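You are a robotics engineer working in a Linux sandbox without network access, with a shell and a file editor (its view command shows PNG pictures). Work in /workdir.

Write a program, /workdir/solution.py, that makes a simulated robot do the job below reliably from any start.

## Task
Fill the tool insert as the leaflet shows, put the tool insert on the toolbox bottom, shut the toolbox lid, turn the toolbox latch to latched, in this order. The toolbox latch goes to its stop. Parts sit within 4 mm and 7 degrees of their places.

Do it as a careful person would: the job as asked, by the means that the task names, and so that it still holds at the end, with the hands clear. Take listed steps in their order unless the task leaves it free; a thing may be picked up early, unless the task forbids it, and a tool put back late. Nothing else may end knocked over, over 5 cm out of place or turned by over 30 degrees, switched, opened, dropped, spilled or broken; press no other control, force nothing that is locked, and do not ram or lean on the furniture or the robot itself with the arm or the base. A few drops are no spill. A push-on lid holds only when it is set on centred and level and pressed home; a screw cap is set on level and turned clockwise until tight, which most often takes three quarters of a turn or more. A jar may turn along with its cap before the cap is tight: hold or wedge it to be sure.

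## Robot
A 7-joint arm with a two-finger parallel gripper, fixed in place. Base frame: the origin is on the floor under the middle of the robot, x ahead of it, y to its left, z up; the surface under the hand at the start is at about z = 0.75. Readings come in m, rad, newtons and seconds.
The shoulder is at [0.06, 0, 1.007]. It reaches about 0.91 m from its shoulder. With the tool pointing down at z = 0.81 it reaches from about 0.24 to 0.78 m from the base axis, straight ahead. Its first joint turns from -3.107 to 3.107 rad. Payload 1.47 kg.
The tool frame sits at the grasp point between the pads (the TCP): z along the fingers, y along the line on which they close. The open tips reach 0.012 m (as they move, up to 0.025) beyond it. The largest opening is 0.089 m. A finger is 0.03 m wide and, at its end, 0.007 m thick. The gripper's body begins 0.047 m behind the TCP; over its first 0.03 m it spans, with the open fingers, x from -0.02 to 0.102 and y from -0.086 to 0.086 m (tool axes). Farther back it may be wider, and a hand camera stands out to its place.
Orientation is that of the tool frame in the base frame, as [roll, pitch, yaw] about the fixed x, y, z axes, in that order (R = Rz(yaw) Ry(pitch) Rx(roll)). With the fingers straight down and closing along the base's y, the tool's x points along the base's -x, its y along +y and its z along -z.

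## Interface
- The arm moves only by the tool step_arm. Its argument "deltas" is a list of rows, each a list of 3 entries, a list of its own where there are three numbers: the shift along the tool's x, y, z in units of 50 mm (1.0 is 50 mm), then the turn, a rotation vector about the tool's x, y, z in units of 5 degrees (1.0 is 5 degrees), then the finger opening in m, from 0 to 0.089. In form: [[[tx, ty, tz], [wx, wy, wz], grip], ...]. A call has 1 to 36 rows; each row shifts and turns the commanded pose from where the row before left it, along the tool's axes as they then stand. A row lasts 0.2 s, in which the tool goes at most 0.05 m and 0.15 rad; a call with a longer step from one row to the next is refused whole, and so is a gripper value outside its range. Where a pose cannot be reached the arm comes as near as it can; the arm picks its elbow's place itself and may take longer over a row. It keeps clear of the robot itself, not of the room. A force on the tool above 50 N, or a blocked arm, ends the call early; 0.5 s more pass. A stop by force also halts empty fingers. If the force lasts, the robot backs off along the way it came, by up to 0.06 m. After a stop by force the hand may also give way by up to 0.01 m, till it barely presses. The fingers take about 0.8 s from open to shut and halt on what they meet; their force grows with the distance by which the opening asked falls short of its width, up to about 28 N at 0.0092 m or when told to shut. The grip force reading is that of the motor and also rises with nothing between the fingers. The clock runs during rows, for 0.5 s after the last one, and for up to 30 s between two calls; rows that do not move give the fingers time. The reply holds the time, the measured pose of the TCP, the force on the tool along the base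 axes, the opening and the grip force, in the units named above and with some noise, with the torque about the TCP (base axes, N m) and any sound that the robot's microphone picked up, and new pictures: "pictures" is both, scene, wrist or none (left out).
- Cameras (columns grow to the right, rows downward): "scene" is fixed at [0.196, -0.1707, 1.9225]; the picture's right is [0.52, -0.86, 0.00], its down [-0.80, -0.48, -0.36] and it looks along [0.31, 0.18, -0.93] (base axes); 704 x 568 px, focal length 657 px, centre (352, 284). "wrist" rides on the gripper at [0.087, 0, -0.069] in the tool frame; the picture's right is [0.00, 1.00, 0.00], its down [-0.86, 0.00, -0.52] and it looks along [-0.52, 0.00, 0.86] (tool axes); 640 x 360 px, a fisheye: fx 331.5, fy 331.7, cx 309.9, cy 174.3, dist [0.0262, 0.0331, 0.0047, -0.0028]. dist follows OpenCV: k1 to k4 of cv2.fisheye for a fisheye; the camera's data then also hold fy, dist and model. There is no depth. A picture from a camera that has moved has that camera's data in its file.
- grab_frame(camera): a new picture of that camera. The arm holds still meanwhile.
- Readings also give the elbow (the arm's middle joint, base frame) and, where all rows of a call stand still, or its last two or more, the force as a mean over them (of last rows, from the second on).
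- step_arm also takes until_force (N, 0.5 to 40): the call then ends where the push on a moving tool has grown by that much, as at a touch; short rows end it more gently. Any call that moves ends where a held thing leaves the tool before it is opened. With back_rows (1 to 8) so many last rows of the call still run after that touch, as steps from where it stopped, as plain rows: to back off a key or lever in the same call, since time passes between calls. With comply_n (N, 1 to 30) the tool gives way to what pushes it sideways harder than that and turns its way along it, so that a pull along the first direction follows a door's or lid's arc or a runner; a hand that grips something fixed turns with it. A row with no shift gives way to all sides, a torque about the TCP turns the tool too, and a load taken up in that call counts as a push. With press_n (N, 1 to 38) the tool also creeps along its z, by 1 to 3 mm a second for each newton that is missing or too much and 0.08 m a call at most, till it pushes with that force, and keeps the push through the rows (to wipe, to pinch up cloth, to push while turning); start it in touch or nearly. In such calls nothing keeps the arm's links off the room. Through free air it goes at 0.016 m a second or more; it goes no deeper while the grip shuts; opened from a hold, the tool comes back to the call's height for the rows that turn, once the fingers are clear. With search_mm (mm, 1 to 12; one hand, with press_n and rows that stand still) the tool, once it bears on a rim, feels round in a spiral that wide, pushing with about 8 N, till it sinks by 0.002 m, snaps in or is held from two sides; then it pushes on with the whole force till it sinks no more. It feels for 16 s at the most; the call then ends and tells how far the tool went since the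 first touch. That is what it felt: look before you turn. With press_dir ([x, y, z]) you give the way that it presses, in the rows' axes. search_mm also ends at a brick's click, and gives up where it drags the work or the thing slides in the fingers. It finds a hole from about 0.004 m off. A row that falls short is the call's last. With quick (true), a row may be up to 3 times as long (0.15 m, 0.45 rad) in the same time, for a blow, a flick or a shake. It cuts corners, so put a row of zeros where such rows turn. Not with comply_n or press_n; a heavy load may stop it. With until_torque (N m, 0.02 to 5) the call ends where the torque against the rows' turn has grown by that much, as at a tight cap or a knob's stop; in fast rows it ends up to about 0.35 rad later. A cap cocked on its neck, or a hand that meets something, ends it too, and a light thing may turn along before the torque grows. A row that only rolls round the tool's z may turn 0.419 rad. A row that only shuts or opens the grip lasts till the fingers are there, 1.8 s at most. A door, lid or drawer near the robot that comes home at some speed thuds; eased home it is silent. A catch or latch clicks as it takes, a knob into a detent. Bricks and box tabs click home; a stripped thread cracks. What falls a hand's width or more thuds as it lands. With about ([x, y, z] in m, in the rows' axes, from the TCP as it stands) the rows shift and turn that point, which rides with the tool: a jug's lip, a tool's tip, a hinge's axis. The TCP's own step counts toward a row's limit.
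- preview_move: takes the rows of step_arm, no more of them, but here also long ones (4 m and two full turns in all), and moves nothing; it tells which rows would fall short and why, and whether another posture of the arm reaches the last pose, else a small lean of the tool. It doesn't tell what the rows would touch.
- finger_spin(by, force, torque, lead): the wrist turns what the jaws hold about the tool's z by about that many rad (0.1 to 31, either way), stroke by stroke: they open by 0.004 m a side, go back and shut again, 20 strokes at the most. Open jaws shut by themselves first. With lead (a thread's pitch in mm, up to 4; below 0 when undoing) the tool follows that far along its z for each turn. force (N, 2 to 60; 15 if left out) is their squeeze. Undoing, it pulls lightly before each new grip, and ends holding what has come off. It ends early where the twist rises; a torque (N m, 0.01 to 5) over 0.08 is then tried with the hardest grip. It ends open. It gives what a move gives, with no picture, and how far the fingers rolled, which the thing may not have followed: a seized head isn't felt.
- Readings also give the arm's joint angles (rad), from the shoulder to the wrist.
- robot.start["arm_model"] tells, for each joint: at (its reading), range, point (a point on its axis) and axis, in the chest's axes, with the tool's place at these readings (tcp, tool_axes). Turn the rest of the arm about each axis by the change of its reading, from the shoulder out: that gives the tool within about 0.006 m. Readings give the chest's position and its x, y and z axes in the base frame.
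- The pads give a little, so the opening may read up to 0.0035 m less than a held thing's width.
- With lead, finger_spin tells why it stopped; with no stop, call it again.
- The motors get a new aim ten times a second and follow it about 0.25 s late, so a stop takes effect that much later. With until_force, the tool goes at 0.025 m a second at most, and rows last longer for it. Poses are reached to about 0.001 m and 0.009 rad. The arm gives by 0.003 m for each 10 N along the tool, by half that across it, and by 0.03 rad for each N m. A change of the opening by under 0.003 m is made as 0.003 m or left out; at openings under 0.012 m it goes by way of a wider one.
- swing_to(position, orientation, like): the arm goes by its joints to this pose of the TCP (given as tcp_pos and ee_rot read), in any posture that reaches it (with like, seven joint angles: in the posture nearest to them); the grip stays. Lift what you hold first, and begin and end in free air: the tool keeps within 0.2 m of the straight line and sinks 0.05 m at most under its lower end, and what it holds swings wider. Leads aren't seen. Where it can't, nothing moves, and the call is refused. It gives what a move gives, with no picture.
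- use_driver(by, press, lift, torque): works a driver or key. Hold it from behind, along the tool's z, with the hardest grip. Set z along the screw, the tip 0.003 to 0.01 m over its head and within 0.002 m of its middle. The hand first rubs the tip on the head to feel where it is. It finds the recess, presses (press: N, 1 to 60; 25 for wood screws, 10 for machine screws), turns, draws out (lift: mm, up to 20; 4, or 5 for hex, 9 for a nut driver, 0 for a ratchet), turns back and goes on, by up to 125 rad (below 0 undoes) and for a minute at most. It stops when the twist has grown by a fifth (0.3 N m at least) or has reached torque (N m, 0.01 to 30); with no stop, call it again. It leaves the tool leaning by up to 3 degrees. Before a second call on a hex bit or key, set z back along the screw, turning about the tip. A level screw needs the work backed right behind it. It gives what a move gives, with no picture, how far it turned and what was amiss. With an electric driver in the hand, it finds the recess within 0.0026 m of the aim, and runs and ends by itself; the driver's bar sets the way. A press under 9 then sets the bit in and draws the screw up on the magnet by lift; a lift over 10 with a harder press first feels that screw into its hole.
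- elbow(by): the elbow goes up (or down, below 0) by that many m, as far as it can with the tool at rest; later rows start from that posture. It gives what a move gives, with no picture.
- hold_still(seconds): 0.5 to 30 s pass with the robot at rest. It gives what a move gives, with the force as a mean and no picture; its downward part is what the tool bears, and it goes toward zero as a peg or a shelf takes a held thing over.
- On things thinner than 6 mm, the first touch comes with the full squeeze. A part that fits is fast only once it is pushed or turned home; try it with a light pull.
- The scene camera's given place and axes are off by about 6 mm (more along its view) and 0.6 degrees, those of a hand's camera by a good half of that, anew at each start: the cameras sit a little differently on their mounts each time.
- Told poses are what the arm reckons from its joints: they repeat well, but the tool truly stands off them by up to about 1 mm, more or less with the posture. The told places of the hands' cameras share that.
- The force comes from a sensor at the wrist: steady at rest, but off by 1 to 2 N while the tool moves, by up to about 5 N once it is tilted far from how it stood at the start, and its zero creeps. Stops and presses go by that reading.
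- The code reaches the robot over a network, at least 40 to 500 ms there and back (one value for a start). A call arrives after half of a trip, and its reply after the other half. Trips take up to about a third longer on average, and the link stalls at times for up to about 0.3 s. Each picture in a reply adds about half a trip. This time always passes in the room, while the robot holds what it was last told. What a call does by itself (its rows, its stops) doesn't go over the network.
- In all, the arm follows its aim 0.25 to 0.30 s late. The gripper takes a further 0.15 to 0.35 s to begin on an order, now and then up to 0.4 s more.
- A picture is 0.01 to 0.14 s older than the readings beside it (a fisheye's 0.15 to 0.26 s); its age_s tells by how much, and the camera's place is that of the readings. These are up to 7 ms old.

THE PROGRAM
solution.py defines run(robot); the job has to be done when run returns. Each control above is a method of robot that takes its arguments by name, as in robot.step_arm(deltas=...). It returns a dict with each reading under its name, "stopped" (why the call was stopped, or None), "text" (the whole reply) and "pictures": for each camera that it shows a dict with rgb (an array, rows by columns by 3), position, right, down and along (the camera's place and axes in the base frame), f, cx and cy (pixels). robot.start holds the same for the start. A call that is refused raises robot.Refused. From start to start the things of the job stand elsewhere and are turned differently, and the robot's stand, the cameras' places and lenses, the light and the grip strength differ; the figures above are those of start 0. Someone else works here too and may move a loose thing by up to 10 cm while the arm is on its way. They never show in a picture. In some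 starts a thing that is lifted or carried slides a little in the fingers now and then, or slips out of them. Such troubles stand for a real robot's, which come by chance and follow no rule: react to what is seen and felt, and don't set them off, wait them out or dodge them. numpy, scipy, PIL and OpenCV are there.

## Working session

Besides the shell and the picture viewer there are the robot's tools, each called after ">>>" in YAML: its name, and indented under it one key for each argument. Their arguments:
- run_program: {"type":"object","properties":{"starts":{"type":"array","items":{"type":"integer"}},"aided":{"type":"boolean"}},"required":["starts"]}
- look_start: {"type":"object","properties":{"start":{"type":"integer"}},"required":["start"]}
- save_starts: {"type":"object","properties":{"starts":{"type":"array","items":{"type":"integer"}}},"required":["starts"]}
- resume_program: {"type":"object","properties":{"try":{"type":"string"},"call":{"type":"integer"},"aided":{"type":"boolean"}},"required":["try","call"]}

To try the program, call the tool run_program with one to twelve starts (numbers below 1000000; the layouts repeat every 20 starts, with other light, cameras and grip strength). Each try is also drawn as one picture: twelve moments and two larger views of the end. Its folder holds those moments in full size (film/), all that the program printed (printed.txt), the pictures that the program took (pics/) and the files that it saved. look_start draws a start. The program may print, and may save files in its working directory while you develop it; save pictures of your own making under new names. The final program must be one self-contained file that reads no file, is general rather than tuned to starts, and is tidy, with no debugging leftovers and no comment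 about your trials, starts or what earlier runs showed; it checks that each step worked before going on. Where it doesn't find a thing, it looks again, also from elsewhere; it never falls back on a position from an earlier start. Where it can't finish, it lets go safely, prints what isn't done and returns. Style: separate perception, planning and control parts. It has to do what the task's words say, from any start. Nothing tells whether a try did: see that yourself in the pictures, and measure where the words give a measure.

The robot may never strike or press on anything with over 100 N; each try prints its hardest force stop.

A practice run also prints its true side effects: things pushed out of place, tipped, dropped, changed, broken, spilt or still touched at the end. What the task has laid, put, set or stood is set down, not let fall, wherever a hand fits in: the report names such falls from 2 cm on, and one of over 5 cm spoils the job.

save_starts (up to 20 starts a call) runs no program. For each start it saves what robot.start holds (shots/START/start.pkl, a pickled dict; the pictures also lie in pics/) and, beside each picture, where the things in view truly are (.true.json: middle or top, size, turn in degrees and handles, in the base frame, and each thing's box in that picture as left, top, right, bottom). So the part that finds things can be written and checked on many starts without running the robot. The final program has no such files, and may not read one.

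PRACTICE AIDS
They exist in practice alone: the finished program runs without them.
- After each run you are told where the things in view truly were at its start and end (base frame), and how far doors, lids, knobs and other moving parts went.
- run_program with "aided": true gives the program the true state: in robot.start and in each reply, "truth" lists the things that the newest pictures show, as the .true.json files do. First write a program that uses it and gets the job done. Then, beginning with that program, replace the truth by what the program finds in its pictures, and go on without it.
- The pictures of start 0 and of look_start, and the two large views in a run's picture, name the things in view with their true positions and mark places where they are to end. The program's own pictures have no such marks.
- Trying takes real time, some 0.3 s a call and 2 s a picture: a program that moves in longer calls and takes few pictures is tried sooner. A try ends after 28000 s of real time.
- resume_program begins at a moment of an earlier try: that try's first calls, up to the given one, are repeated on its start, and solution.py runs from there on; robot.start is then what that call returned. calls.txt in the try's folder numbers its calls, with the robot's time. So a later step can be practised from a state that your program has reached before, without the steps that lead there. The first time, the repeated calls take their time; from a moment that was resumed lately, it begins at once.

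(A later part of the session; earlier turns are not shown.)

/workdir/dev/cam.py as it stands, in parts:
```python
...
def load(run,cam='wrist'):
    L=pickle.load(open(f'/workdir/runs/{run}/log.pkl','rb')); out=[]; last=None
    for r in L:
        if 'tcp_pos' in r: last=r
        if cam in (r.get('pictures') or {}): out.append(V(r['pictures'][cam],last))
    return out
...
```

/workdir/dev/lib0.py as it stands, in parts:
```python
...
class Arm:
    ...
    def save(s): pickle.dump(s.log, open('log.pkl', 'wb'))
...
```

>>> run_program:
  starts: [232,233,235,236,237,238,240,241,243,244,245,247]

```text
start 232: the program ran to its end; ended at 982 s after 374 calls; force stops 0; side effects: none; picture: runs/040_start232/film.png
truly, at the start (base frame, m): tool insert middle [0.579, 0.015, 0.782], turned -95.0 degrees; big cross-head screwdriver middle [0.521, -0.216, 0.76], turned -81.0 degrees; mains tester screwdriver middle [0.613, -0.207, 0.756], turned -70.0 degrees; slim flat screwdriver middle [0.528, -0.403, 0.755], turned 87.0 degrees; slim cross-head screwdriver middle [0.619, -0.437, 0.755], turned 63.0 degrees; red wrench socket middle [0.726, 0.003, 0.771], turned -3.0 degrees; yellow wrench socket middle [0.692, 0.051, 0.771], turned -90.0 degrees; green wrench socket middle [0.748, -0.041, 0.771], turned -90.0 degrees; white wrench socket middle [0.672, 0.011, 0.771], turned -75.0 degrees; purple wrench socket middle [0.748, 0.051, 0.771], turned -90.0 degrees; pink wrench socket middle [0.763, 0.017, 0.771], turned 25.0 degrees; toolbox bottom top [0.637, 0.342, 0.754], turned -109.0 degrees; toolbox lid middle [0.775, 0.294, 0.897], turned to 120.0 degrees (shut 0.0, open 120.0); toolbox latch middle [0.575, 0.365, 0.81], turned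 to 160.0 degrees (shut 0.0, open 160.0)
truly, at the end (base frame, m): toolbox lid middle [0.651, 0.341, 0.871], turned to -0.0 degrees (shut 0.0, open 120.0); toolbox latch middle [0.574, 0.368, 0.846], turned to -0.0 degrees (shut 0.0, open 160.0); toolbox handle middle [0.678, 0.331, 0.88], turned to -0.0 degrees (shut 0.0, open 90.0); toolbox middle [0.648, 0.342, 0.797], turned -110.0 degrees
truly, parts that move: toolbox lid turns from 0 (shut) to 120 (open) degrees: 120 at the start, -0 to 120 on the way, -0 at the end; toolbox latch turns from 0 (shut) to 160 (open) degrees: 160 at the start, -0 to 160 on the way, -0 at the end; right tray link turns from 0 (shut) to 120 (open) degrees: 120 at the start, -0 to 120 on the way, -0 at the end; toolbox tray turns from 0 (shut) to 120 (open) degrees: 120 at the start, -0 to 120 on the way, -0 at the end; tester flag label turns from 0 (shut) to 170 (open) degrees: 4 at the start, -7.6 to 4.1 on the way, -7.1 at the end; left tray link turns from 0 (shut) to 120 (open) degrees: 120 at the start, 120 to 120 on the way, 120 at the end; toolbox handle turns from 0 (shut) to 90 (open) degrees: -0 at the start, -0 to -0 on the way, -0 at the end
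Done.

start 233: the program ran to its end; ended at 1025 s after 384 calls; force stops 0; side effects: none; picture: runs/040_start233/film.png
truly, at the start (base frame, m): tool insert middle [0.538, 0.008, 0.782], turned -83.0 degrees; big cross-head screwdriver middle [0.496, -0.227, 0.76], turned -80.0 degrees; mains tester screwdriver middle [0.599, -0.238, 0.756], turned -50.0 degrees; slim flat screwdriver middle [0.503, -0.404, 0.755], turned 63.0 degrees; slim cross-head screwdriver middle [0.634, -0.46, 0.755], turned 69.0 degrees; red wrench socket middle [0.698, 0.005, 0.771], turned -90.0 degrees; yellow wrench socket middle [0.642, 0.051, 0.771], turned -90.0 degrees; green wrench socket middle [0.698, -0.041, 0.771], turned -90.0 degrees; white wrench socket middle [0.642, -0.041, 0.771], turned -90.0 degrees; purple wrench socket middle [0.671, 0.047, 0.771], turned 91.0 degrees; pink wrench socket middle [0.668, 0.015, 0.771], turned -7.0 degrees; toolbox bottom top [0.563, 0.324, 0.754], turned -94.0 degrees; toolbox lid middle [0.709, 0.313, 0.897], turned to 120.0 degrees (shut 0.0, open 120.0); toolbox latch middle [0.498, 0.329, 0.81], turned to 160.0 degrees (shut 0.0, open 160.0); right tray link middle [0.606, 0.191, 0.851], turned to 120.0 degrees (shut 0.0, open 120.0); toolbox tray middle [0.658, 0.321, 0.866], turned to 120.0 degrees (shut 0.0, open 120.0)
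truly, at the end (base frame, m): toolbox lid middle [0.575, 0.327, 0.871], turned to -0.0 degrees (shut 0.0, open 120.0); toolbox latch middle [0.494, 0.334, 0.846], turned to -0.0 degrees (shut 0.0, open 160.0); toolbox handle middle [0.604, 0.324, 0.88], turned to -0.0 degrees (shut 0.0, open 90.0); toolbox middle [0.572, 0.327, 0.797], turned -95.0 degrees
truly, parts that move: toolbox lid turns from 0 (shut) to 120 (open) degrees: 120 at the start, -0 to 120 on the way, -0 at the end; toolbox latch turns from 0 (shut) to 160 (open) degrees: 160 at the start, 0 to 160 on the way, -0 at the end; right tray link turns from 0 (shut) to 120 (open) degrees: 120 at the start, 120 to 120 on the way, 120 at the end; toolbox tray turns from 0 (shut) to 120 (open) degrees: 120 at the start, -0 to 120 on the way, -0 at the end; tester flag label turns from 0 (shut) to 170 (open) degrees: 4 at the start, -3.2 to 4.1 on the way, -2.7 at the end; left tray link turns from 0 (shut) to 120 (open) degrees: 120 at the start, -0 to 120 on the way, -0 at the end; toolbox handle turns from 0 (shut) to 90 (open) degrees: -0 at the start, -0 to -0 on the way, -0 at the end
Done.

start 235: the program ran to its end; ended at 1196 s after 422 calls; force stops 0; side effects: none; picture: runs/040_start235/film.png
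truly, at the start (base frame, m): tool insert middle [0.544, 0.023, 0.782], turned -91.0 degrees; big cross-head screwdriver middle [0.504, -0.223, 0.76], turned -88.0 degrees; mains tester screwdriver middle [0.628, -0.178, 0.756], turned -65.0 degrees; slim flat screwdriver middle [0.451, -0.328, 0.755], turned 97.0 degrees; slim cross-head screwdriver middle [0.501, -0.464, 0.755], turned 20.0 degrees; red wrench socket middle [0.698, 0.005, 0.771], turned -90.0 degrees; yellow wrench socket middle [0.642, 0.051, 0.771], turned -90.0 degrees; green wrench socket middle [0.698, -0.041, 0.771], turned -90.0 degrees; white wrench socket middle [0.642, -0.041, 0.771], turned -90.0 degrees; purple wrench socket middle [0.698, 0.051, 0.771], turned -90.0 degrees; pink wrench socket middle [0.642, 0.005, 0.771], turned -90.0 degrees; toolbox bottom top [0.59, 0.335, 0.754], turned -75.0 degrees; toolbox lid middle [0.732, 0.372, 0.897], turned to 120.0 degrees (shut 0.0, open 120.0); toolbox latch middle [0.526, 0.319, 0.81], turned to 160.0 degrees (shut 0.0, open 160.0); toolbox tray middle [0.68, 0.363, 0.866], turned to 120.0 degrees (shut 0.0, open 120.0); right tray link middle [0.674, 0.223, 0.851], turned to 120.0 degrees (shut 0.0, open 120.0)
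truly, at the end (base frame, m): toolbox lid middle [0.603, 0.345, 0.871], turned to -0.0 degrees (shut 0.0, open 120.0); toolbox latch middle [0.524, 0.325, 0.846], turned to -0.0 degrees (shut 0.0, open 160.0); toolbox handle middle [0.631, 0.352, 0.88], turned to -0.0 degrees (shut 0.0, open 90.0); toolbox middle [0.6, 0.344, 0.797], turned -76.0 degrees; socket board middle [0.67, 0.005, 0.754], turned -90.0 degrees
truly, parts that move: toolbox lid turns from 0 (shut) to 120 (open) degrees: 120 at the start, -0 to 120 on the way, -0 at the end; toolbox latch turns from 0 (shut) to 160 (open) degrees: 160 at the start, -0 to 160 on the way, -0 at the end; toolbox tray turns from 0 (shut) to 120 (open) degrees: 120 at the start, -0 to 120 on the way, -0 at the end; right tray link turns from 0 (shut) to 120 (open) degrees: 120 at the start, -0 to 120 on the way, -0 at the end; tester flag label turns from 0 (shut) to 170 (open) degrees: 4 at the start, -5.6 to 4.1 on the way, -4.7 at the end; left tray link turns from 0 (shut) to 120 (open) degrees: 120 at the start, 120 to 120 on the way, 120 at the end; toolbox handle turns from 0 (shut) to 90 (open) degrees: 0 at the start, 0 to 0 on the way, -0 at the end
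Setback: the hand was stopped on its way
Setback: the hand was stopped on its way
Setback: the hand was stopped on its way
Done.

start 236: the program ran to its end; ended at 1123 s after 375 calls; force stops 0; side effects: none; picture: runs/040_start236/film.png
truly, at the start (base frame, m): tool insert middle [0.574, 0.039, 0.782], turned -84.0 degrees; big cross-head screwdriver middle [0.512, -0.211, 0.76], turned -69.0 degrees; mains tester screwdriver middle [0.627, -0.189, 0.756], turned -42.0 degrees; slim flat screwdriver middle [0.545, -0.351, 0.755], turned 167.0 degrees; slim cross-head screwdriver middle [0.599, -0.453, 0.755], turned 62.0 degrees; red wrench socket middle [0.748, 0.005, 0.771], turned -90.0 degrees; yellow wrench socket middle [0.692, 0.051, 0.771], turned -90.0 degrees; green wrench socket middle [0.748, -0.041, 0.771], turned -90.0 degrees; white wrench socket middle [0.692, -0.041, 0.771], turned -90.0 degrees; purple wrench socket middle [0.767, 0.047, 0.771], turned -90.0 degrees; pink wrench socket middle [0.692, 0.005, 0.771], turned -90.0 degrees; toolbox bottom top [0.617, 0.344, 0.754], turned -86.0 degrees; toolbox lid middle [0.763, 0.354, 0.897], turned to 120.0 degrees (shut 0.0, open 120.0); toolbox latch middle [0.551, 0.34, 0.81], turned to 160.0 degrees (shut 0.0, open 160.0)
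truly, at the end (base frame, m): toolbox lid middle [0.627, 0.346, 0.871], turned to -0.0 degrees (shut 0.0, open 120.0); toolbox latch middle [0.546, 0.341, 0.846], turned to -0.0 degrees (shut 0.0, open 160.0); toolbox handle middle [0.656, 0.347, 0.88], turned to -0.0 degrees (shut 0.0, open 90.0); toolbox middle [0.624, 0.345, 0.797], turned -87.0 degrees
truly, parts that move: toolbox lid turns from 0 (shut) to 120 (open) degrees: 120 at the start, -0 to 120 on the way, -0 at the end; toolbox latch turns from 0 (shut) to 160 (open) degrees: 160 at the start, -0 to 160 on the way, -0 at the end; right tray link turns from 0 (shut) to 120 (open) degrees: 120 at the start, -0 to 120 on the way, -0 at the end; toolbox tray turns from 0 (shut) to 120 (open) degrees: 120 at the start, -0 to 120 on the way, -0 at the end; tester flag label turns from 0 (shut) to 170 (open) degrees: 4 at the start, -4.6 to 4.1 on the way, -4.2 at the end; left tray link turns from 0 (shut) to 120 (open) degrees: 120 at the start, -0 to 120 on the way, -0 at the end; toolbox handle turns from 0 (shut) to 90 (open) degrees: -0 at the start, -0 to -0 on the way, -0 at the end
Done.

start 237: the program ran to its end; ended at 971 s after 365 calls; force stops 0; side effects: none; picture: runs/040_start237/film.png
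truly, at the start (base frame, m): tool insert middle [0.525, 0.043, 0.782], turned -94.0 degrees; big cross-head screwdriver middle [0.459, -0.193, 0.76], turned -66.0 degrees; mains tester screwdriver middle [0.635, -0.177, 0.756], turned -23.0 degrees; slim flat screwdriver middle [0.552, -0.325, 0.755], turned 70.0 degrees; slim cross-head screwdriver middle [0.588, -0.454, 0.755], turned 39.0 degrees; red wrench socket middle [0.698, 0.005, 0.771], turned -90.0 degrees; yellow wrench socket middle [0.621, 0.047, 0.771], turned 62.0 degrees; green wrench socket middle [0.698, -0.041, 0.771], turned -90.0 degrees; white wrench socket middle [0.642, -0.041, 0.771], turned -90.0 degrees; purple wrench socket middle [0.698, 0.051, 0.771], turned -90.0 degrees; pink wrench socket middle [0.645, 0.015, 0.771], turned -173.0 degrees; toolbox bottom top [0.59, 0.335, 0.754], turned -69.0 degrees; toolbox lid middle [0.726, 0.388, 0.897], turned to 120.0 degrees (shut 0.0, open 120.0); toolbox latch middle [0.528, 0.311, 0.81], turned to 160.0 degrees (shut 0.0, open 160.0)
truly, at the end (base frame, m): toolbox lid middle [0.604, 0.337, 0.871], turned to -0.0 degrees (shut 0.0, open 120.0); toolbox latch middle [0.528, 0.308, 0.846], turned to -0.0 degrees (shut 0.0, open 160.0); toolbox handle middle [0.631, 0.347, 0.88], turned to -0.0 degrees (shut 0.0, open 90.0); toolbox middle [0.601, 0.336, 0.797], turned -69.0 degrees; socket board middle [0.67, 0.005, 0.754], turned -90.0 degrees
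truly, parts that move: toolbox lid turns from 0 (shut) to 120 (open) degrees: 120 at the start, -0 to 120 on the way, -0 at the end; toolbox latch turns from 0 (shut) to 160 (open) degrees: 160 at the start, -0 to 160 on the way, -0 at the end; right tray link turns from 0 (shut) to 120 (open) degrees: 120 at the start, -0 to 120 on the way, -0 at the end; toolbox tray turns from 0 (shut) to 120 (open) degrees: 120 at the start, -0 to 120 on the way, -0 at the end; tester flag label turns from 0 (shut) to 170 (open) degrees: 4 at the start, -7.7 to 4.1 on the way, -7.3 at the end; left tray link turns from 0 (shut) to 120 (open) degrees: 120 at the start, -0 to 120 on the way, -0 at the end; toolbox handle turns from 0 (shut) to 90 (open) degrees: -0 at the start, -0 to -0 on the way, -0 at the end
Done.

start 238: the program ran to its end; ended at 970 s after 360 calls; force stops 0; side effects: none; picture: runs/040_start238/film.png
truly, at the start (base frame, m): tool insert middle [0.53, -0.063, 0.782], turned -37.0 degrees; big cross-head screwdriver middle [0.523, -0.28, 0.76], turned -84.0 degrees; mains tester screwdriver middle [0.679, -0.33, 0.756], turned -41.0 degrees; slim flat screwdriver middle [0.607, -0.465, 0.755], turned 32.0 degrees; slim cross-head screwdriver middle [0.589, -0.528, 0.755], turned 20.0 degrees; red wrench socket middle [0.737, -0.042, 0.771], turned 108.0 degrees; yellow wrench socket middle [0.674, 0.005, 0.771], turned -58.0 degrees; green wrench socket middle [0.745, -0.077, 0.771], turned -92.0 degrees; white wrench socket middle [0.689, -0.075, 0.771], turned -92.0 degrees; purple wrench socket middle [0.738, 0.001, 0.771], turned -144.0 degrees; pink wrench socket middle [0.691, -0.029, 0.771], turned -92.0 degrees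; toolbox bottom top [0.603, 0.295, 0.754], turned -73.0 degrees; toolbox lid middle [0.743, 0.337, 0.897], turned to 120.0 degrees (shut 0.0, open 120.0); toolbox latch middle [0.54, 0.275, 0.81], turned to 160.0 degrees (shut 0.0, open 160.0)
truly, at the end (base frame, m): toolbox lid middle [0.613, 0.299, 0.871], turned to -0.0 degrees (shut 0.0, open 120.0); toolbox latch middle [0.535, 0.276, 0.846], turned to -0.0 degrees (shut 0.0, open 160.0); toolbox handle middle [0.641, 0.307, 0.88], turned to -0.0 degrees (shut 0.0, open 90.0); toolbox middle [0.61, 0.298, 0.797], turned -74.0 degrees; socket board middle [0.719, -0.03, 0.754], turned -92.0 degrees
truly, parts that move: toolbox lid turns from 0 (shut) to 120 (open) degrees: 120 at the start, -0 to 120 on the way, -0 at the end; toolbox latch turns from 0 (shut) to 160 (open) degrees: 160 at the start, -0 to 160 on the way, -0 at the end; toolbox tray turns from 0 (shut) to 120 (open) degrees: 120 at the start, -0 to 120 on the way, -0 at the end; right tray link turns from 0 (shut) to 120 (open) degrees: 120 at the start, -0 to 120 on the way, -0 at the end; tester flag label turns from 0 (shut) to 170 (open) degrees: 4 at the start, -5.2 to 4.1 on the way, -4.8 at the end; left tray link turns from 0 (shut) to 120 (open) degrees: 120 at the start, 120 to 120 on the way, 120 at the end; toolbox handle turns from 0 (shut) to 90 (open) degrees: -0 at the start, -0 to -0 on the way, -0 at the end
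Done.

start 240: the program ran to its end; ended at 938 s after 359 calls; force stops 0; side effects: none; picture: runs/040_start240/film.png
truly, at the start (base frame, m): tool insert middle [0.482, 0.04, 0.782], turned -17.0 degrees; big cross-head screwdriver middle [0.495, -0.257, 0.76], turned -97.0 degrees; mains tester screwdriver middle [0.589, -0.204, 0.756], turned -58.0 degrees; slim flat screwdriver middle [0.622, -0.36, 0.755], turned -75.0 degrees; slim cross-head screwdriver middle [0.499, -0.47, 0.755], turned 47.0 degrees; red wrench socket middle [0.681, 0.008, 0.771], turned 12.0 degrees; yellow wrench socket middle [0.667, 0.046, 0.771], turned 28.0 degrees; green wrench socket middle [0.698, -0.041, 0.771], turned -90.0 degrees; white wrench socket middle [0.642, -0.041, 0.771], turned -90.0 degrees; purple wrench socket middle [0.718, 0.011, 0.771], turned 109.0 degrees; pink wrench socket middle [0.642, 0.005, 0.771], turned -90.0 degrees; toolbox bottom top [0.545, 0.333, 0.754], turned -106.0 degrees; toolbox lid middle [0.685, 0.293, 0.897], turned to 120.0 degrees (shut 0.0, open 120.0); toolbox latch middle [0.481, 0.351, 0.81], turned to 160.0 degrees (shut 0.0, open 160.0); right tray link middle [0.56, 0.193, 0.851], turned to 120.0 degrees (shut 0.0, open 120.0); toolbox tray middle [0.636, 0.311, 0.866], turned to 120.0 degrees (shut 0.0, open 120.0)
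truly, at the end (base frame, m): toolbox lid middle [0.557, 0.33, 0.871], turned to -0.0 degrees (shut 0.0, open 120.0); toolbox latch middle [0.478, 0.352, 0.846], turned to -0.0 degrees (shut 0.0, open 160.0); toolbox handle middle [0.585, 0.322, 0.88], turned to -0.0 degrees (shut 0.0, open 90.0); toolbox middle [0.554, 0.331, 0.797], turned -106.0 degrees
truly, parts that move: toolbox lid turns from 0 (shut) to 120 (open) degrees: 120 at the start, -0 to 120 on the way, -0 at the end; toolbox latch turns from 0 (shut) to 160 (open) degrees: 160 at the start, 0 to 160 on the way, -0 at the end; right tray link turns from 0 (shut) to 120 (open) degrees: 120 at the start, -0 to 120 on the way, -0 at the end; toolbox tray turns from 0 (shut) to 120 (open) degrees: 120 at the start, -0 to 120 on the way, -0 at the end; tester flag label turns from 0 (shut) to 170 (open) degrees: 4 at the start, -3.5 to 4.1 on the way, -3.1 at the end; left tray link turns from 0 (shut) to 120 (open) degrees: 120 at the start, -0 to 120 on the way, -0 at the end; toolbox handle turns from 0 (shut) to 90 (open) degrees: -0 at the start, -0 to -0 on the way, -0 at the end
Done.

start 241: the program ran to its end; ended at 1013 s after 385 calls; force stops 0; side effects: none; picture: runs/040_start241/film.png
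truly, at the start (base frame, m): tool insert middle [0.536, 0.012, 0.782], turned -178.0 degrees; big cross-head screwdriver middle [0.523, -0.176, 0.76], turned -62.0 degrees; mains tester screwdriver middle [0.656, -0.22, 0.756], turned -82.0 degrees; slim flat screwdriver middle [0.566, -0.32, 0.755], turned 44.0 degrees; slim cross-head screwdriver middle [0.546, -0.402, 0.755], turned 54.0 degrees; red wrench socket middle [0.732, 0.046, 0.771], turned 34.0 degrees; yellow wrench socket middle [0.763, 0.054, 0.771], turned -146.0 degrees; green wrench socket middle [0.748, 0.009, 0.771], turned -90.0 degrees; white wrench socket middle [0.692, 0.009, 0.771], turned -90.0 degrees; purple wrench socket middle [0.719, 0.094, 0.771], turned 119.0 degrees; pink wrench socket middle [0.692, 0.055, 0.771], turned -90.0 degrees; toolbox lid middle [0.751, 0.4, 0.897], turned to 120.0 degrees (shut 0.0, open 120.0); toolbox latch middle [0.543, 0.358, 0.81], turned to 160.0 degrees (shut 0.0, open 160.0)
truly, at the end (base frame, m): toolbox lid middle [0.62, 0.373, 0.871], turned to -0.0 degrees (shut 0.0, open 120.0); toolbox latch middle [0.541, 0.356, 0.846], turned to -0.0 degrees (shut 0.0, open 160.0); toolbox handle middle [0.649, 0.378, 0.88], turned to -0.0 degrees (shut 0.0, open 90.0); toolbox middle [0.617, 0.372, 0.797], turned -78.0 degrees
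truly, parts that move: toolbox lid turns from 0 (shut) to 120 (open) degrees: 120 at the start, -0 to 120 on the way, -0 at the end; toolbox latch turns from 0 (shut) to 160 (open) degrees: 160 at the start, 0 to 160 on the way, -0 at the end; right tray link turns from 0 (shut) to 120 (open) degrees: 120 at the start, 120 to 120 on the way, 120 at the end; toolbox tray turns from 0 (shut) to 120 (open) degrees: 120 at the start, -0 to 120 on the way, -0 at the end; tester flag label turns from 0 (shut) to 170 (open) degrees: 4 at the start, -4.1 to 4.1 on the way, -3.6 at the end; left tray link turns from 0 (shut) to 120 (open) degrees: 120 at the start, -0 to 120 on the way, -0 at the end; toolbox handle turns from 0 (shut) to 90 (open) degrees: -0 at the start, -0 to -0 on the way, -0 at the end
Setback: the tool insert isn't where it was
Done.

start 243: the program ran to its end; ended at 967 s after 356 calls; force stops 0; side effects: none; picture: runs/040_start243/film.png
truly, at the start (base frame, m): tool insert middle [0.483, 0.042, 0.782], turned -57.0 degrees; big cross-head screwdriver middle [0.461, -0.176, 0.76], turned -68.0 degrees; mains tester screwdriver middle [0.545, -0.186, 0.756], turned -84.0 degrees; slim flat screwdriver middle [0.45, -0.411, 0.755], turned 95.0 degrees; slim cross-head screwdriver middle [0.611, -0.429, 0.755], turned 17.0 degrees; red wrench socket middle [0.698, 0.005, 0.771], turned -90.0 degrees; yellow wrench socket middle [0.642, 0.051, 0.771], turned -90.0 degrees; green wrench socket middle [0.667, -0.004, 0.771], turned -146.0 degrees; white wrench socket middle [0.655, -0.042, 0.771], turned -169.0 degrees; purple wrench socket middle [0.693, 0.036, 0.771], turned -134.0 degrees; pink wrench socket middle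 [0.627, 0.012, 0.771], turned -157.0 degrees; toolbox bottom top [0.551, 0.337, 0.754], turned -74.0 degrees; toolbox lid middle [0.691, 0.377, 0.897], turned to 120.0 degrees (shut 0.0, open 120.0); toolbox latch middle [0.487, 0.319, 0.81], turned to 160.0 degrees (shut 0.0, open 160.0); right tray link middle [0.638, 0.226, 0.851], turned to 120.0 degrees (shut 0.0, open 120.0)
truly, at the end (base frame, m): toolbox lid middle [0.564, 0.339, 0.871], turned to -0.0 degrees (shut 0.0, open 120.0); toolbox latch middle [0.485, 0.317, 0.846], turned to -0.0 degrees (shut 0.0, open 160.0); toolbox handle middle [0.592, 0.346, 0.88], turned to -0.0 degrees (shut 0.0, open 90.0); toolbox middle [0.561, 0.338, 0.797], turned -74.0 degrees
truly, parts that move: toolbox lid turns from 0 (shut) to 120 (open) degrees: 120 at the start, -0 to 120 on the way, -0 at the end; toolbox latch turns from 0 (shut) to 160 (open) degrees: 160 at the start, -0 to 160 on the way, -0 at the end; right tray link turns from 0 (shut) to 120 (open) degrees: 120 at the start, 120 to 120 on the way, 120 at the end; toolbox tray turns from 0 (shut) to 120 (open) degrees: 120 at the start, -0 to 120 on the way, -0 at the end; tester flag label turns from 0 (shut) to 170 (open) degrees: 4 at the start, -8 to 4.1 on the way, -7.6 at the end; left tray link turns from 0 (shut) to 120 (open) degrees: 120 at the start, -0 to 120 on the way, -0 at the end; toolbox handle turns from 0 (shut) to 90 (open) degrees: -0 at the start, -0 to -0 on the way, -0 at the end
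Done.

start 244: the program ran to its end; ended at 1067 s after 377 calls; force stops 0; side effects: none; picture: runs/040_start244/film.png
truly, at the start (base frame, m): tool insert middle [0.484, -0.34, 0.782], turned -129.0 degrees; big cross-head screwdriver middle [0.28, -0.447, 0.76], turned -100.0 degrees; mains tester screwdriver middle [0.435, -0.524, 0.756], turned -133.0 degrees; slim flat screwdriver middle [0.321, -0.581, 0.755], turned 49.0 degrees; slim cross-head screwdriver middle [0.123, -0.643, 0.755], turned -34.0 degrees; red wrench socket middle [0.603, -0.455, 0.771], turned -135.0 degrees; yellow wrench socket middle [0.586, -0.37, 0.771], turned -71.0 degrees; green wrench socket middle [0.571, -0.487, 0.771], turned -135.0 degrees; white wrench socket middle [0.552, -0.463, 0.771], turned 27.0 degrees; purple wrench socket middle [0.586, -0.428, 0.771], turned 139.0 degrees; pink wrench socket middle [0.547, -0.404, 0.771], turned 140.0 degrees; toolbox bottom top [0.731, -0.155, 0.754], turned -136.0 degrees; toolbox lid middle [0.833, -0.26, 0.897], turned to 120.0 degrees (shut 0.0, open 120.0); toolbox latch middle [0.685, -0.108, 0.81], turned to 160.0 degrees (shut 0.0, open 160.0); right tray link middle [0.675, -0.284, 0.851], turned to 120.0 degrees (shut 0.0, open 120.0)
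truly, at the end (base frame, m): toolbox lid middle [0.743, -0.165, 0.871], turned to -0.0 degrees (shut 0.0, open 120.0); toolbox latch middle [0.687, -0.106, 0.846], turned to -0.0 degrees (shut 0.0, open 160.0); toolbox handle middle [0.763, -0.186, 0.88], turned to -0.0 degrees (shut 0.0, open 90.0); toolbox middle [0.741, -0.162, 0.797], turned -137.0 degrees
truly, parts that move: toolbox lid turns from 0 (shut) to 120 (open) degrees: 120 at the start, -0 to 120 on the way, -0 at the end; toolbox latch turns from 0 (shut) to 160 (open) degrees: 160 at the start, -0 to 160 on the way, -0 at the end; right tray link turns from 0 (shut) to 120 (open) degrees: 120 at the start, -0 to 120 on the way, -0 at the end; toolbox tray turns from 0 (shut) to 120 (open) degrees: 120 at the start, -0 to 120 on the way, -0 at the end; tester flag label turns from 0 (shut) to 170 (open) degrees: 4 at the start, -10.3 to 4.1 on the way, -9.8 at the end; left tray link turns from 0 (shut) to 120 (open) degrees: 120 at the start, -0 to 120 on the way, -0 at the end; toolbox handle turns from 0 (shut) to 90 (open) degrees: -0 at the start, -0 to -0 on the way, -0 at the end
Done.

start 245: the program ran to its end; ended at 974 s after 375 calls; force stops 0; side effects: none; picture: runs/040_start245/film.png
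truly, at the start (base frame, m): tool insert middle [0.48, 0.031, 0.782], turned 5.0 degrees; big cross-head screwdriver middle [0.479, -0.205, 0.76], turned -80.0 degrees; mains tester screwdriver middle [0.62, -0.146, 0.756], turned -68.0 degrees; slim flat screwdriver middle [0.605, -0.352, 0.755], turned 45.0 degrees; slim cross-head screwdriver middle [0.537, -0.455, 0.755], turned 44.0 degrees; red wrench socket middle [0.698, 0.005, 0.771], turned -90.0 degrees; yellow wrench socket middle [0.657, 0.037, 0.771], turned -95.0 degrees; green wrench socket middle [0.698, -0.041, 0.771], turned -90.0 degrees; white wrench socket middle [0.642, -0.041, 0.771], turned -90.0 degrees; purple wrench socket middle [0.698, 0.051, 0.771], turned -90.0 degrees; pink wrench socket middle [0.642, 0.005, 0.771], turned -90.0 degrees; toolbox bottom top [0.565, 0.289, 0.754], turned -96.0 degrees; toolbox lid middle [0.71, 0.275, 0.897], turned to 120.0 degrees (shut 0.0, open 120.0); toolbox latch middle [0.499, 0.296, 0.81], turned to 160.0 degrees (shut 0.0, open 160.0); right tray link middle [0.605, 0.155, 0.851], turned to 120.0 degrees (shut 0.0, open 120.0); toolbox tray middle [0.659, 0.284, 0.866], turned to 120.0 degrees (shut 0.0, open 120.0)
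truly, at the end (base frame, m): toolbox lid middle [0.579, 0.286, 0.871], turned to -0.0 degrees (shut 0.0, open 120.0); toolbox latch middle [0.498, 0.294, 0.846], turned to -0.0 degrees (shut 0.0, open 160.0); toolbox handle middle [0.608, 0.283, 0.88], turned to -0.0 degrees (shut 0.0, open 90.0); toolbox middle [0.576, 0.286, 0.797], turned -96.0 degrees
truly, parts that move: toolbox lid turns from 0 (shut) to 120 (open) degrees: 120 at the start, -0 to 120 on the way, -0 at the end; toolbox latch turns from 0 (shut) to 160 (open) degrees: 160 at the start, -0 to 160 on the way, -0 at the end; right tray link turns from 0 (shut) to 120 (open) degrees: 120 at the start, -0 to 120 on the way, -0 at the end; toolbox tray turns from 0 (shut) to 120 (open) degrees: 120 at the start, -0 to 120 on the way, -0 at the end; tester flag label turns from 0 (shut) to 170 (open) degrees: 4 at the start, -7.2 to 4.1 on the way, -6.8 at the end; left tray link turns from 0 (shut) to 120 (open) degrees: 120 at the start, -0 to 120 on the way, -0 at the end; toolbox handle turns from 0 (shut) to 90 (open) degrees: -0 at the start, -0 to -0 on the way, -0 at the end
Done.

start 247: the program ran to its end; ended at 970 s after 396 calls; force stops 0; side effects: none; picture: runs/040_start247/film.png
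truly, at the start (base frame, m): tool insert middle [0.596, -0.009, 0.782], turned -92.0 degrees; big cross-head screwdriver middle [0.515, -0.226, 0.76], turned -79.0 degrees; mains tester screwdriver middle [0.664, -0.268, 0.756], turned -40.0 degrees; slim flat screwdriver middle [0.535, -0.403, 0.755], turned 77.0 degrees; slim cross-head screwdriver middle [0.674, -0.452, 0.755], turned 71.0 degrees; red wrench socket middle [0.763, -0.005, 0.771], turned -124.0 degrees; yellow wrench socket middle [0.692, 0.051, 0.771], turned -90.0 degrees; green wrench socket middle [0.748, -0.041, 0.771], turned -90.0 degrees; white wrench socket middle [0.692, -0.041, 0.771], turned -90.0 degrees; purple wrench socket middle [0.748, 0.051, 0.771], turned -90.0 degrees; pink wrench socket middle [0.706, 0.021, 0.771], turned -3.0 degrees; toolbox bottom top [0.627, 0.292, 0.754], turned -107.0 degrees; toolbox lid middle [0.767, 0.251, 0.897], turned to 120.0 degrees (shut 0.0, open 120.0); toolbox latch middle [0.564, 0.311, 0.81], turned to 160.0 degrees (shut 0.0, open 160.0); right tray link middle [0.641, 0.153, 0.851], turned to 120.0 degrees (shut 0.0, open 120.0)
truly, at the end (base frame, m): toolbox lid middle [0.64, 0.288, 0.871], turned to -0.0 degrees (shut 0.0, open 120.0); toolbox latch middle [0.562, 0.312, 0.846], turned to -0.0 degrees (shut 0.0, open 160.0); toolbox handle middle [0.667, 0.28, 0.88], turned to -0.0 degrees (shut 0.0, open 90.0); toolbox middle [0.637, 0.289, 0.797], turned -107.0 degrees
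truly, parts that move: toolbox lid turns from 0 (shut) to 120 (open) degrees: 120 at the start, -0 to 120 on the way, -0 at the end; toolbox latch turns from 0 (shut) to 160 (open) degrees: 160 at the start, 0 to 160 on the way, -0 at the end; right tray link turns from 0 (shut) to 120 (open) degrees: 120 at the start, -0 to 120 on the way, -0 at the end; toolbox tray turns from 0 (shut) to 120 (open) degrees: 120 at the start, -0 to 120 on the way, -0 at the end; tester flag label turns from 0 (shut) to 170 (open) degrees: 4 at the start, -8.8 to 4.1 on the way, -8.3 at the end; left tray link turns from 0 (shut) to 120 (open) degrees: 120 at the start, 120 to 120 on the way, 120 at the end; toolbox handle turns from 0 (shut) to 90 (open) degrees: -0 at the start, -0 to -0 on the way, -0 at the end
Done.
```

```bash
cd /workdir; cat dev/inside.py; cat runs/040_start235/printed.txt; ls runs/040_start235/pics | wc -l
```

```text
import sys,glob,json,re,numpy as np,cv2,os
BOX={12:(637,342),13:(563,324),14:(639,391),15:(590,335),16:(617,344),17:(590,335),18:(603,295),19:(623,271),2:(589,385),6:(566,331),7:(627,292),0:(545,331),1:(608,371),3:(551,337),4:(731,-155),5:(565,289),8:(548,338),9:(633,230),10:(630,291),11:(559,421)}
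def pick(run):
    b=np.r_[BOX[int(run.split('start')[1])%20],760]; out=[]
    for f in sorted(glob.glob(run+'/pics/*_wrist.json')):
        d=json.load(open(f)); p=1000*np.array(d['position']); a=np.array(d['along']); v=b-p; t=v@a
        if 235<np.linalg.norm(v)<285 and np.linalg.norm(v-t*a)<60: out.append((f[:-4]+'png',d,b))
    return out
tiles=[]
for run in sys.argv[1:]:
    c=pick(run); print(run,[os.path.basename(x[0])[:3] for x in c])
    f,d,b=c[0]; im=cv2.imread(f)
    v=b-1000*np.array(d['position']); v=np.array([v@d['right'],v@d['down'],v@d['along']]); u=v[:2]/v[2]*d['f']+(d['cx'],d['cy'])
    M=np.array([[2.0,0,330-2.0*u[0]],[0,2.0,170-2.0*u[1]]])
    t=cv2.warpAffine(im,M,(660,330),flags=cv2.INTER_CUBIC); t=(255*(t/255.0)**0.65).astype(np.uint8)
    cv2.putText(t,run[-3:],(5,22),0,0.7,(0,255,255),2); tiles.append(t)
while len(tiles)%2: tiles.append(0*tiles[0])
cv2.imwrite('/workdir/v/a.png',np.vstack([np.hstack(tiles[i:i+2]) for i in range(0,len(tiles),2)]))
Setback: the hand was stopped on its way
Setback: the hand was stopped on its way
Setback: the hand was stopped on its way
Done.
274
```

View /workdir/runs/040_start235/film.png

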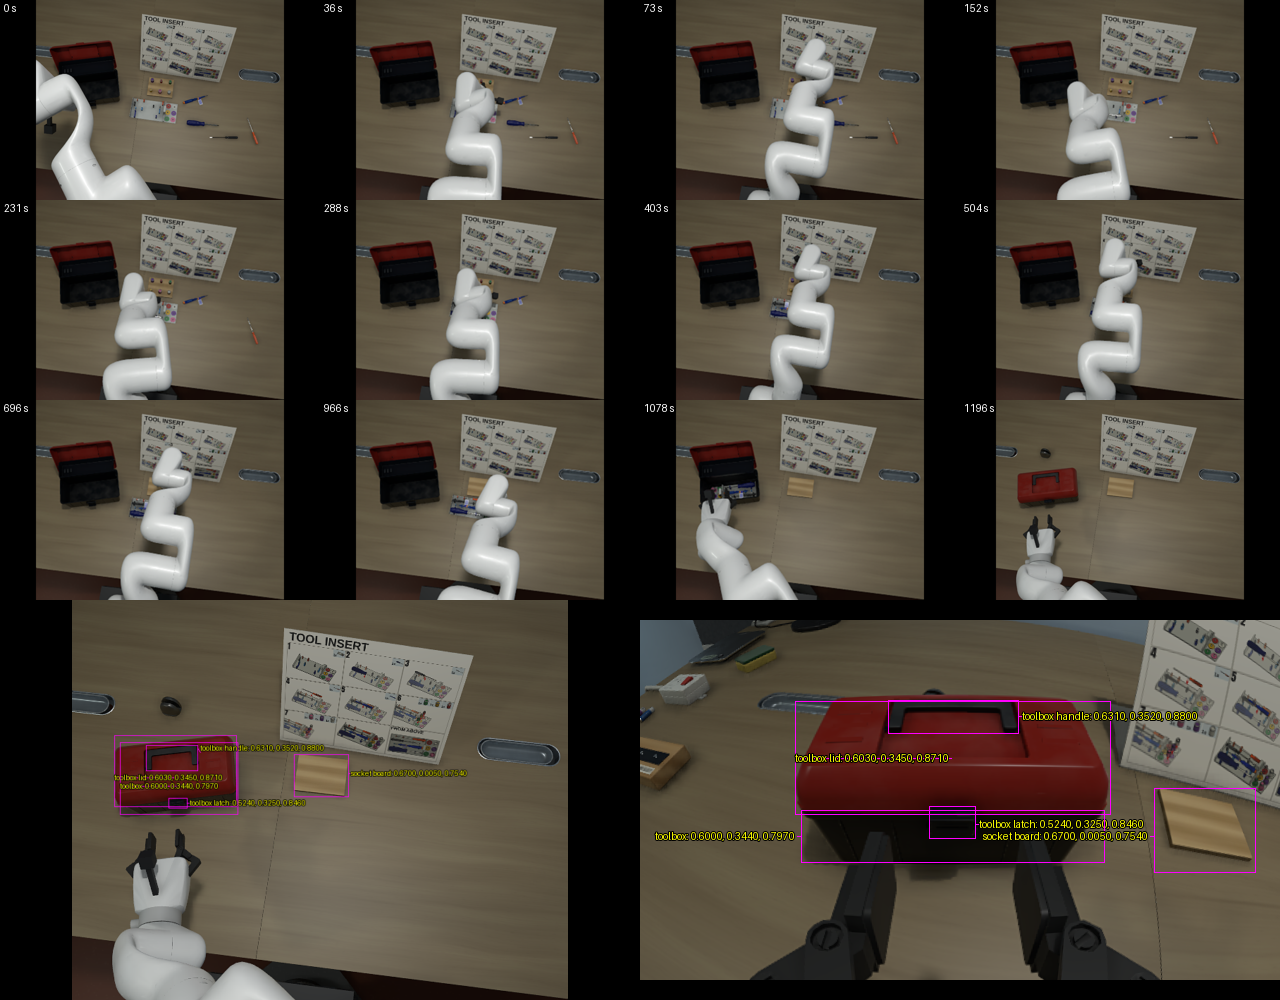

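```bash
cd /workdir; python dev/inside.py runs/040_start{232,233,235,236,237,238} 2>&1 | cut -c1-160; cp v/a.png v/in040a.png; python dev/inside.py runs/040_start{240,241,243,244,245,247} 2>&1 | cut -c1-160; cp v/a.png v/in040b.png
```

```text
runs/040_start232 ['366', '412']
runs/040_start233 ['374', '423']
runs/040_start235 ['415', '463']
runs/040_start236 ['364', '416']
runs/040_start237 ['353', '403']
runs/040_start238 ['347', '396']
runs/040_start240 ['350', '398']
runs/040_start241 ['372', '423']
runs/040_start243 ['346', '394']
runs/040_start244 ['370', '418']
runs/040_start245 ['365', '414']
runs/040_start247 ['385', '434']
```

```bash
cd /workdir; python - <<'E'
import json,glob,os,numpy as np
calls={int(l.split()[0]):l.split()[1:] for l in open('runs/040_start235/calls.txt')}
for f in sorted(glob.glob('runs/040_start235/pics/*_wrist.json')):
    d=json.load(open(f)); n=int(os.path.basename(f)[:3]); p=1000*np.array(d['position']); a=np.array(d['along'])
    if 40<n<400: print(n,calls.get(n,[''])[0],p.round(0).astype(int),a.round(2),end=' | ')
E
```

```text
41 139.1 [ 590 -219  932] [-0.44 -0.02 -0.9 ] | 44 145.8 [ 422 -225  932] [ 0.44  0.01 -0.9 ] | 48 153.3 [502 -81 906] [ 0.01 -0.66 -0.75] | 50 161.5 [502 -82 861] [ 0.01 -0.66 -0.75] | 55 174.0 [502 -83 835] [ 0.01 -0.66 -0.75] | 61 188.4 [515 200 906] [-0.01 -0.69 -0.72] | 64 194.5 [515 198 862] [-0.02 -0.68 -0.73] | 70 208.9 [514 197 907] [-0.01 -0.68 -0.73] | 75 221.9 [ 368 -336  928] [ 0.43  0.05 -0.9 ] | 77 231.0 [ 534 -317  928] [-0.44 -0.05 -0.9 ] | 81 244.0 [ 446 -275  917] [ 0.06 -0.52 -0.85] | 83 250.1 [ 446 -275  871] [ 0.06 -0.52 -0.86] | 88 261.1 [ 446 -275  846] [ 0.06 -0.52 -0.85] | 94 275.3 [566  15 928] [ 0.02  0.52 -0.85] | 96 280.2 [564  15 883] [ 0.02  0.52 -0.85] | 102 298.1 [564  14 926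] [ 0.02  0.54 -0.84] | 105 305.1 [ 474 -386  927] [ 0.14 -0.42 -0.9 ] | 107 311.2 [ 529 -543  927] [-0.15  0.42 -0.9 ] | 110 321.8 [ 404 -498  934] [ 0.33  0.12 -0.93] | 113 330.9 [ 402 -498  889] [ 0.33  0.12 -0.93] | 117 339.8 [ 404 -498  862] [ 0.33  0.12 -0.93] | 121 348.5 [584 -68 940] [ 0.01  0.4  -0.92] | 123 353.6 [582 -65 897] [ 0.01  0.39 -0.92] | 129 370.6 [584 -64 942] [ 0.01  0.37 -0.93] | 132 377.0 [ 706 -142  928] [-0.4  -0.18 -0.9 ] | 134 382.4 [ 555 -213  928] [ 0.4   0.19 -0.9 ] | 138 393.9 [575 -59 903] [ 0.28 -0.6  -0.75] | 140 399.6 [576 -60 858] [ 0.28 -0.6  -0.75] | 144 407.9 [576 -61 832] [ 0.28 -0.6  -0.75] | 150 421.8 [541 -79 909] [ 0.02  0.68 -0.73] | 152 428.8 [539 -80 862] [ 0.02  0.69 -0.72] | 158 441.2 [539 -79 907] [ 0.02  0.69 -0.72] | 162 450.9 [729  30 926] [-0.18 -0.4  -0.9 ] | 164 455.7 [ 720 -111  925] [-0.13  0.42 -0.9 ] | 168 465.0 [766  31 935] [-0.36 -0.37 -0.86] | 170 470.2 [766  30 889] [-0.36 -0.37 -0.86] | 173 476.6 [766  30 863] [-0.36 -0.37 -0.86] | 179 493.3 [ 507 -140  929] [ 0.02  0.51 -0.86] | 181 498.3 [ 507 -140  882] [ 0.02  0.51 -0.86] | 187 513.7 [ 508 -141  926] [ 0.01  0.52 -0.85] | 191 524.9 [663 126 926] [-0.11 -0.43 -0.9 ] | 193 529.8 [675 -14 926] [-0.19  0.4  -0.9 ] | 197 540.6 [689 -32 935] [-0.24  0.46 -0.86] | 199 548.9 [688 -32 890] [-0.24  0.46 -0.86] | 202 555.6 [688 -32 864] [-0.24  0.46 -0.86] | 205 565.5 [ 541 -141  929] [ 0.    0.52 -0.85] | 208 574.4 [ 541 -140  884] [ 0.01  0.52 -0.86] | 213 587.0 [ 540 -142  927] [ 0.01  0.54 -0.84] | 217 594.7 [724  77 926] [-0.15 -0.42 -0.9 ] | 220 600.8 [726 -64 926] [-0.16  0.41 -0.9 ] | 223 610.8 [699 104 935] [-0.   -0.52 -0.86] | 225 615.9 [699 104 889] [-0.   -0.52 -0.86] | 228 620.7 [699 104 864] [-0.   -0.52 -0.86] | 232 628.7 [ 572 -142  929] [ 0.02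  0.52 -0.86] | 234 634.4 [ 571 -142  883] [ 0.02  0.51 -0.86] | 239 646.7 [ 572 -144  927] [ 0.02  0.53 -0.85] | 241 651.6 [668  77 926] [-0.15 -0.41 -0.9 ] | 244 659.6 [670 -62 926] [-0.16  0.41 -0.9 ] | 247 665.7 [587  73 935] [ 0.34 -0.4  -0.85] | 249 675.0 [586  73 890] [ 0.33 -0.4  -0.86] | 252 681.7 [586  73 864] [ 0.33 -0.4  -0.86] | 258 695.9 [510  18 929] [-0.02 -0.52 -0.85] | 260 700.6 [512  19 884] [-0.02 -0.54 -0.84] | 265 713.6 [513  18 928] [-0.02 -0.53 -0.84] | 269 726.3 [719 125 926] [-0.12 -0.42 -0.9 ] | 272 737.7 [731 -15 926] [-0.18  0.4  -0.9 ] | 275 746.7 [680 -26 934] [ 0.12  0.51 -0.85] | 277 752.5 [680 -25 890] [ 0.12  0.51 -0.85] | 280 762.6 [681 -24 864] [ 0.12  0.5  -0.85] | 285 772.0 [489 -13 929] [ 0.35 -0.38 -0.85] | 288 777.8 [486 -14 884] [ 0.36 -0.38 -0.85] | 293 790.5 [485 -13 928] [ 0.37 -0.39 -0.84] | 295 798.3 [673  29 926] [-0.18 -0.4  -0.9 ] | 297 802.5 [ 663 -111  926] [-0.12  0.42 -0.9 ] | 301 809.7 [574 -79 935] [ 0.45  0.25 -0.86] | 303 818.4 [573 -79 889] [ 0.45  0.25 -0.86] | 306 826.4 [573 -78 864] [ 0.45  0.25 -0.86] | 309 856.4 [518 -13 928] [ 0.36 -0.38 -0.85] | 311 862.8 [518 -13 884] [ 0.36 -0.38 -0.85] | 317 902.5 [516 -13 927] [ 0.38 -0.39 -0.84] | 319 905.5 [646  25 961] [-0.44  0.02 -0.9 ] | 321 911.5 [481  32 975] [ 0.28 -0.02 -0.96] | 325 920.4 [ 464 -125  942] [ 0.38  0.35 -0.86] | 327 923.8 [ 610 -132  941] [-0.35  0.38 -0.86] | 329 927.1 [ 636  350 1156] [-0.  0. -1.] | 332 933.2 [ 479  310 1107] [ 0.54  0.14 -0.83] | 334 938.2 [646  24 962] [-0.44  0.02 -0.9 ] | 336 944.0 [482  32 976] [ 0.28 -0.01 -0.96] | 340 956.7 [ 465 -126  941] [ 0.38  0.35 -0.86] | 342 965.6 [ 610 -132  941] [-0.35  0.38 -0.85] | 345 971.2 [ 644  -29 1015] [-0.66  0.03 -0.75] | 347 975.9 [646 -29 892] [-0.66  0.02 -0.75] | 351 990.4 [644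 -29 866] [-0.66  0.03 -0.75] | 355 1012.7 [ 476  364 1021] [ 0.64  0.17 -0.75] | 358 1030.4 [476 364 971] [ 0.64  0.17 -0.75] | 362 1053.4 [644 -30 935] [-0.67  0.03 -0.74] | 366 1067.8 [646 -29 936] [-0.66  0.03 -0.75] | 371 1078.2 [646 -28 935] [-0.67  0.02 -0.75] | 378 1102.5 [ 636  349 1156] [-0.  0. -1.] | 380 1106.2 [ 478  310 1106] [ 0.54  0.14 -0.83] | 382 1110.8 [646  25 997] [-0.44  0.02 -0.9 ] | 384 1114.8 [ 481   31 1011] [ 0.28 -0.01 -0.96] | 386 1118.9 [659  23 962] [-0.44  0.02 -0.9 ] | 388 1122.9 [457  34 961] [ 0.44 -0.02 -0.9 ] | 391 1128.0 [ 476 -124  941] [ 0.38  0.34 -0.86] | 393 1129.6 [ 622 -133  941] [-0.34  0.38 -0.86] | 396 1140.5 [ 657  -30 1016] [-0.66  0.04 -0.75] | 398 1144.2 [658 -31 892] [-0.66  0.04 -0.75] | 
```

```bash
cd /workdir; sed -n '306,400p' runs/040_start235/calls.txt | awk '{printf "%s:%s:%s ", $1,$2,substr($4,1,5)}'; python - <<'E'
from PIL import Image, ImageDraw
import numpy as np,glob,os
have=[int(os.path.basename(f)[:3]) for f in sorted(glob.glob('runs/040_start235/pics/*_wrist.png'))]
print([n for n in have if n>=340])
ns=(351,355,358,362,366,371,386,388)
W=Image.new('RGB',(1280,1440))
for i,n in enumerate(ns):
    m=np.array(Image.open('runs/040_start235/pics/%03d_wrist.png'%n).convert('RGB'))/255
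    m=Image.fromarray((255*m**0.65).astype(np.uint8)); ImageDraw.Draw(m).text((5,5),str(n),fill=(255,255,0)); W.paste(m,((i%2)*640,(i//2)*360))
W.save('v/stops_235.png')
E
```

```text
306:826.4:step_ 307:832.8:step_ 308:845.7:step_ 309:856.4:step_ 310:857.8:step_ 311:862.8:step_ 312:864.2:step_ 313:868.1:step_ 314:883.0:step_ 315:896.8:step_ 316:898.1:step_ 317:902.5:step_ 318:904.1:step_ 319:905.5:step_ 320:906.8:step_ 321:911.5:step_ 322:913.1:step_ 323:914.4:step_ 324:915.8:step_ 325:920.4:step_ 326:921.9:step_ 327:923.8:step_ 328:925.7:step_ 329:927.1:swing 330:928.8:swing 331:930.1:step_ 332:933.2:swing 333:934.5:step_ 334:938.2:swing 335:939.6:step_ 336:944.0:swing 337:945.4:step_ 338:950.9:swing 339:952.2:step_ 340:956.7:swing 341:958.0:step_ 342:965.6:swing 343:967.0:step_ 344:969.9:swing 345:971.2:step_ 346:974.1:step_ 347:975.9:swing 348:977.3:step_ 349:984.6:step_ 350:986.0:step_ 351:990.4:step_ 352:992.5:step_ 353:993.9:step_ 354:1000.3:step_ 355:1012.7:step_ 356:1023.8:step_ 357:1025.2:step_ 358:1030.4:step_ 359:1031.8:step_ 360:1041.3:step_ 361:1046.8:step_ 362:1053.4:step_ 363:1055.4:step_ 364:1061.8:step_ 365:1066.5:swing 366:1067.8:step_ 367:1070.0:swing 368:1071.3:step_ 369:1074.4:swing 370:1075.8:step_ 371:1078.2:step_ 372:1082.0:swing 373:1082.3:previ 374:1083.7:step_ 375:1087.4:step_ 376:1089.7:step_ 377:1097.7:step_ 378:1102.5:step_ 379:1104.5:step_ 380:1106.2:step_ 381:1107.9:swing 382:1110.8:swing 383:1112.1:step_ 384:1114.8:swing 385:1116.1:step_ 386:1118.9:swing 387:1120.2:step_ 388:1122.9:swing 389:1124.3:step_ 390:1126.1:step_ 391:1128.0:swing 392:1128.2:previ 393:1129.6:step_ 394:1133.3:step_ 395:1135.7:step_ 396:1140.5:step_ 397:1142.5:step_ 398:1144.2:step_ 399:1146.8:step_ 400:1150.1:swing [340, 342, 345, 347, 351, 355, 358, 362, 366, 371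, 378, 380, 382, 384, 386, 388, 391, 393, 396, 398, 401, 406, 408, 415, 417, 419, 424, 433, 435, 437, 439, 443, 454, 463, 471, 473]
```

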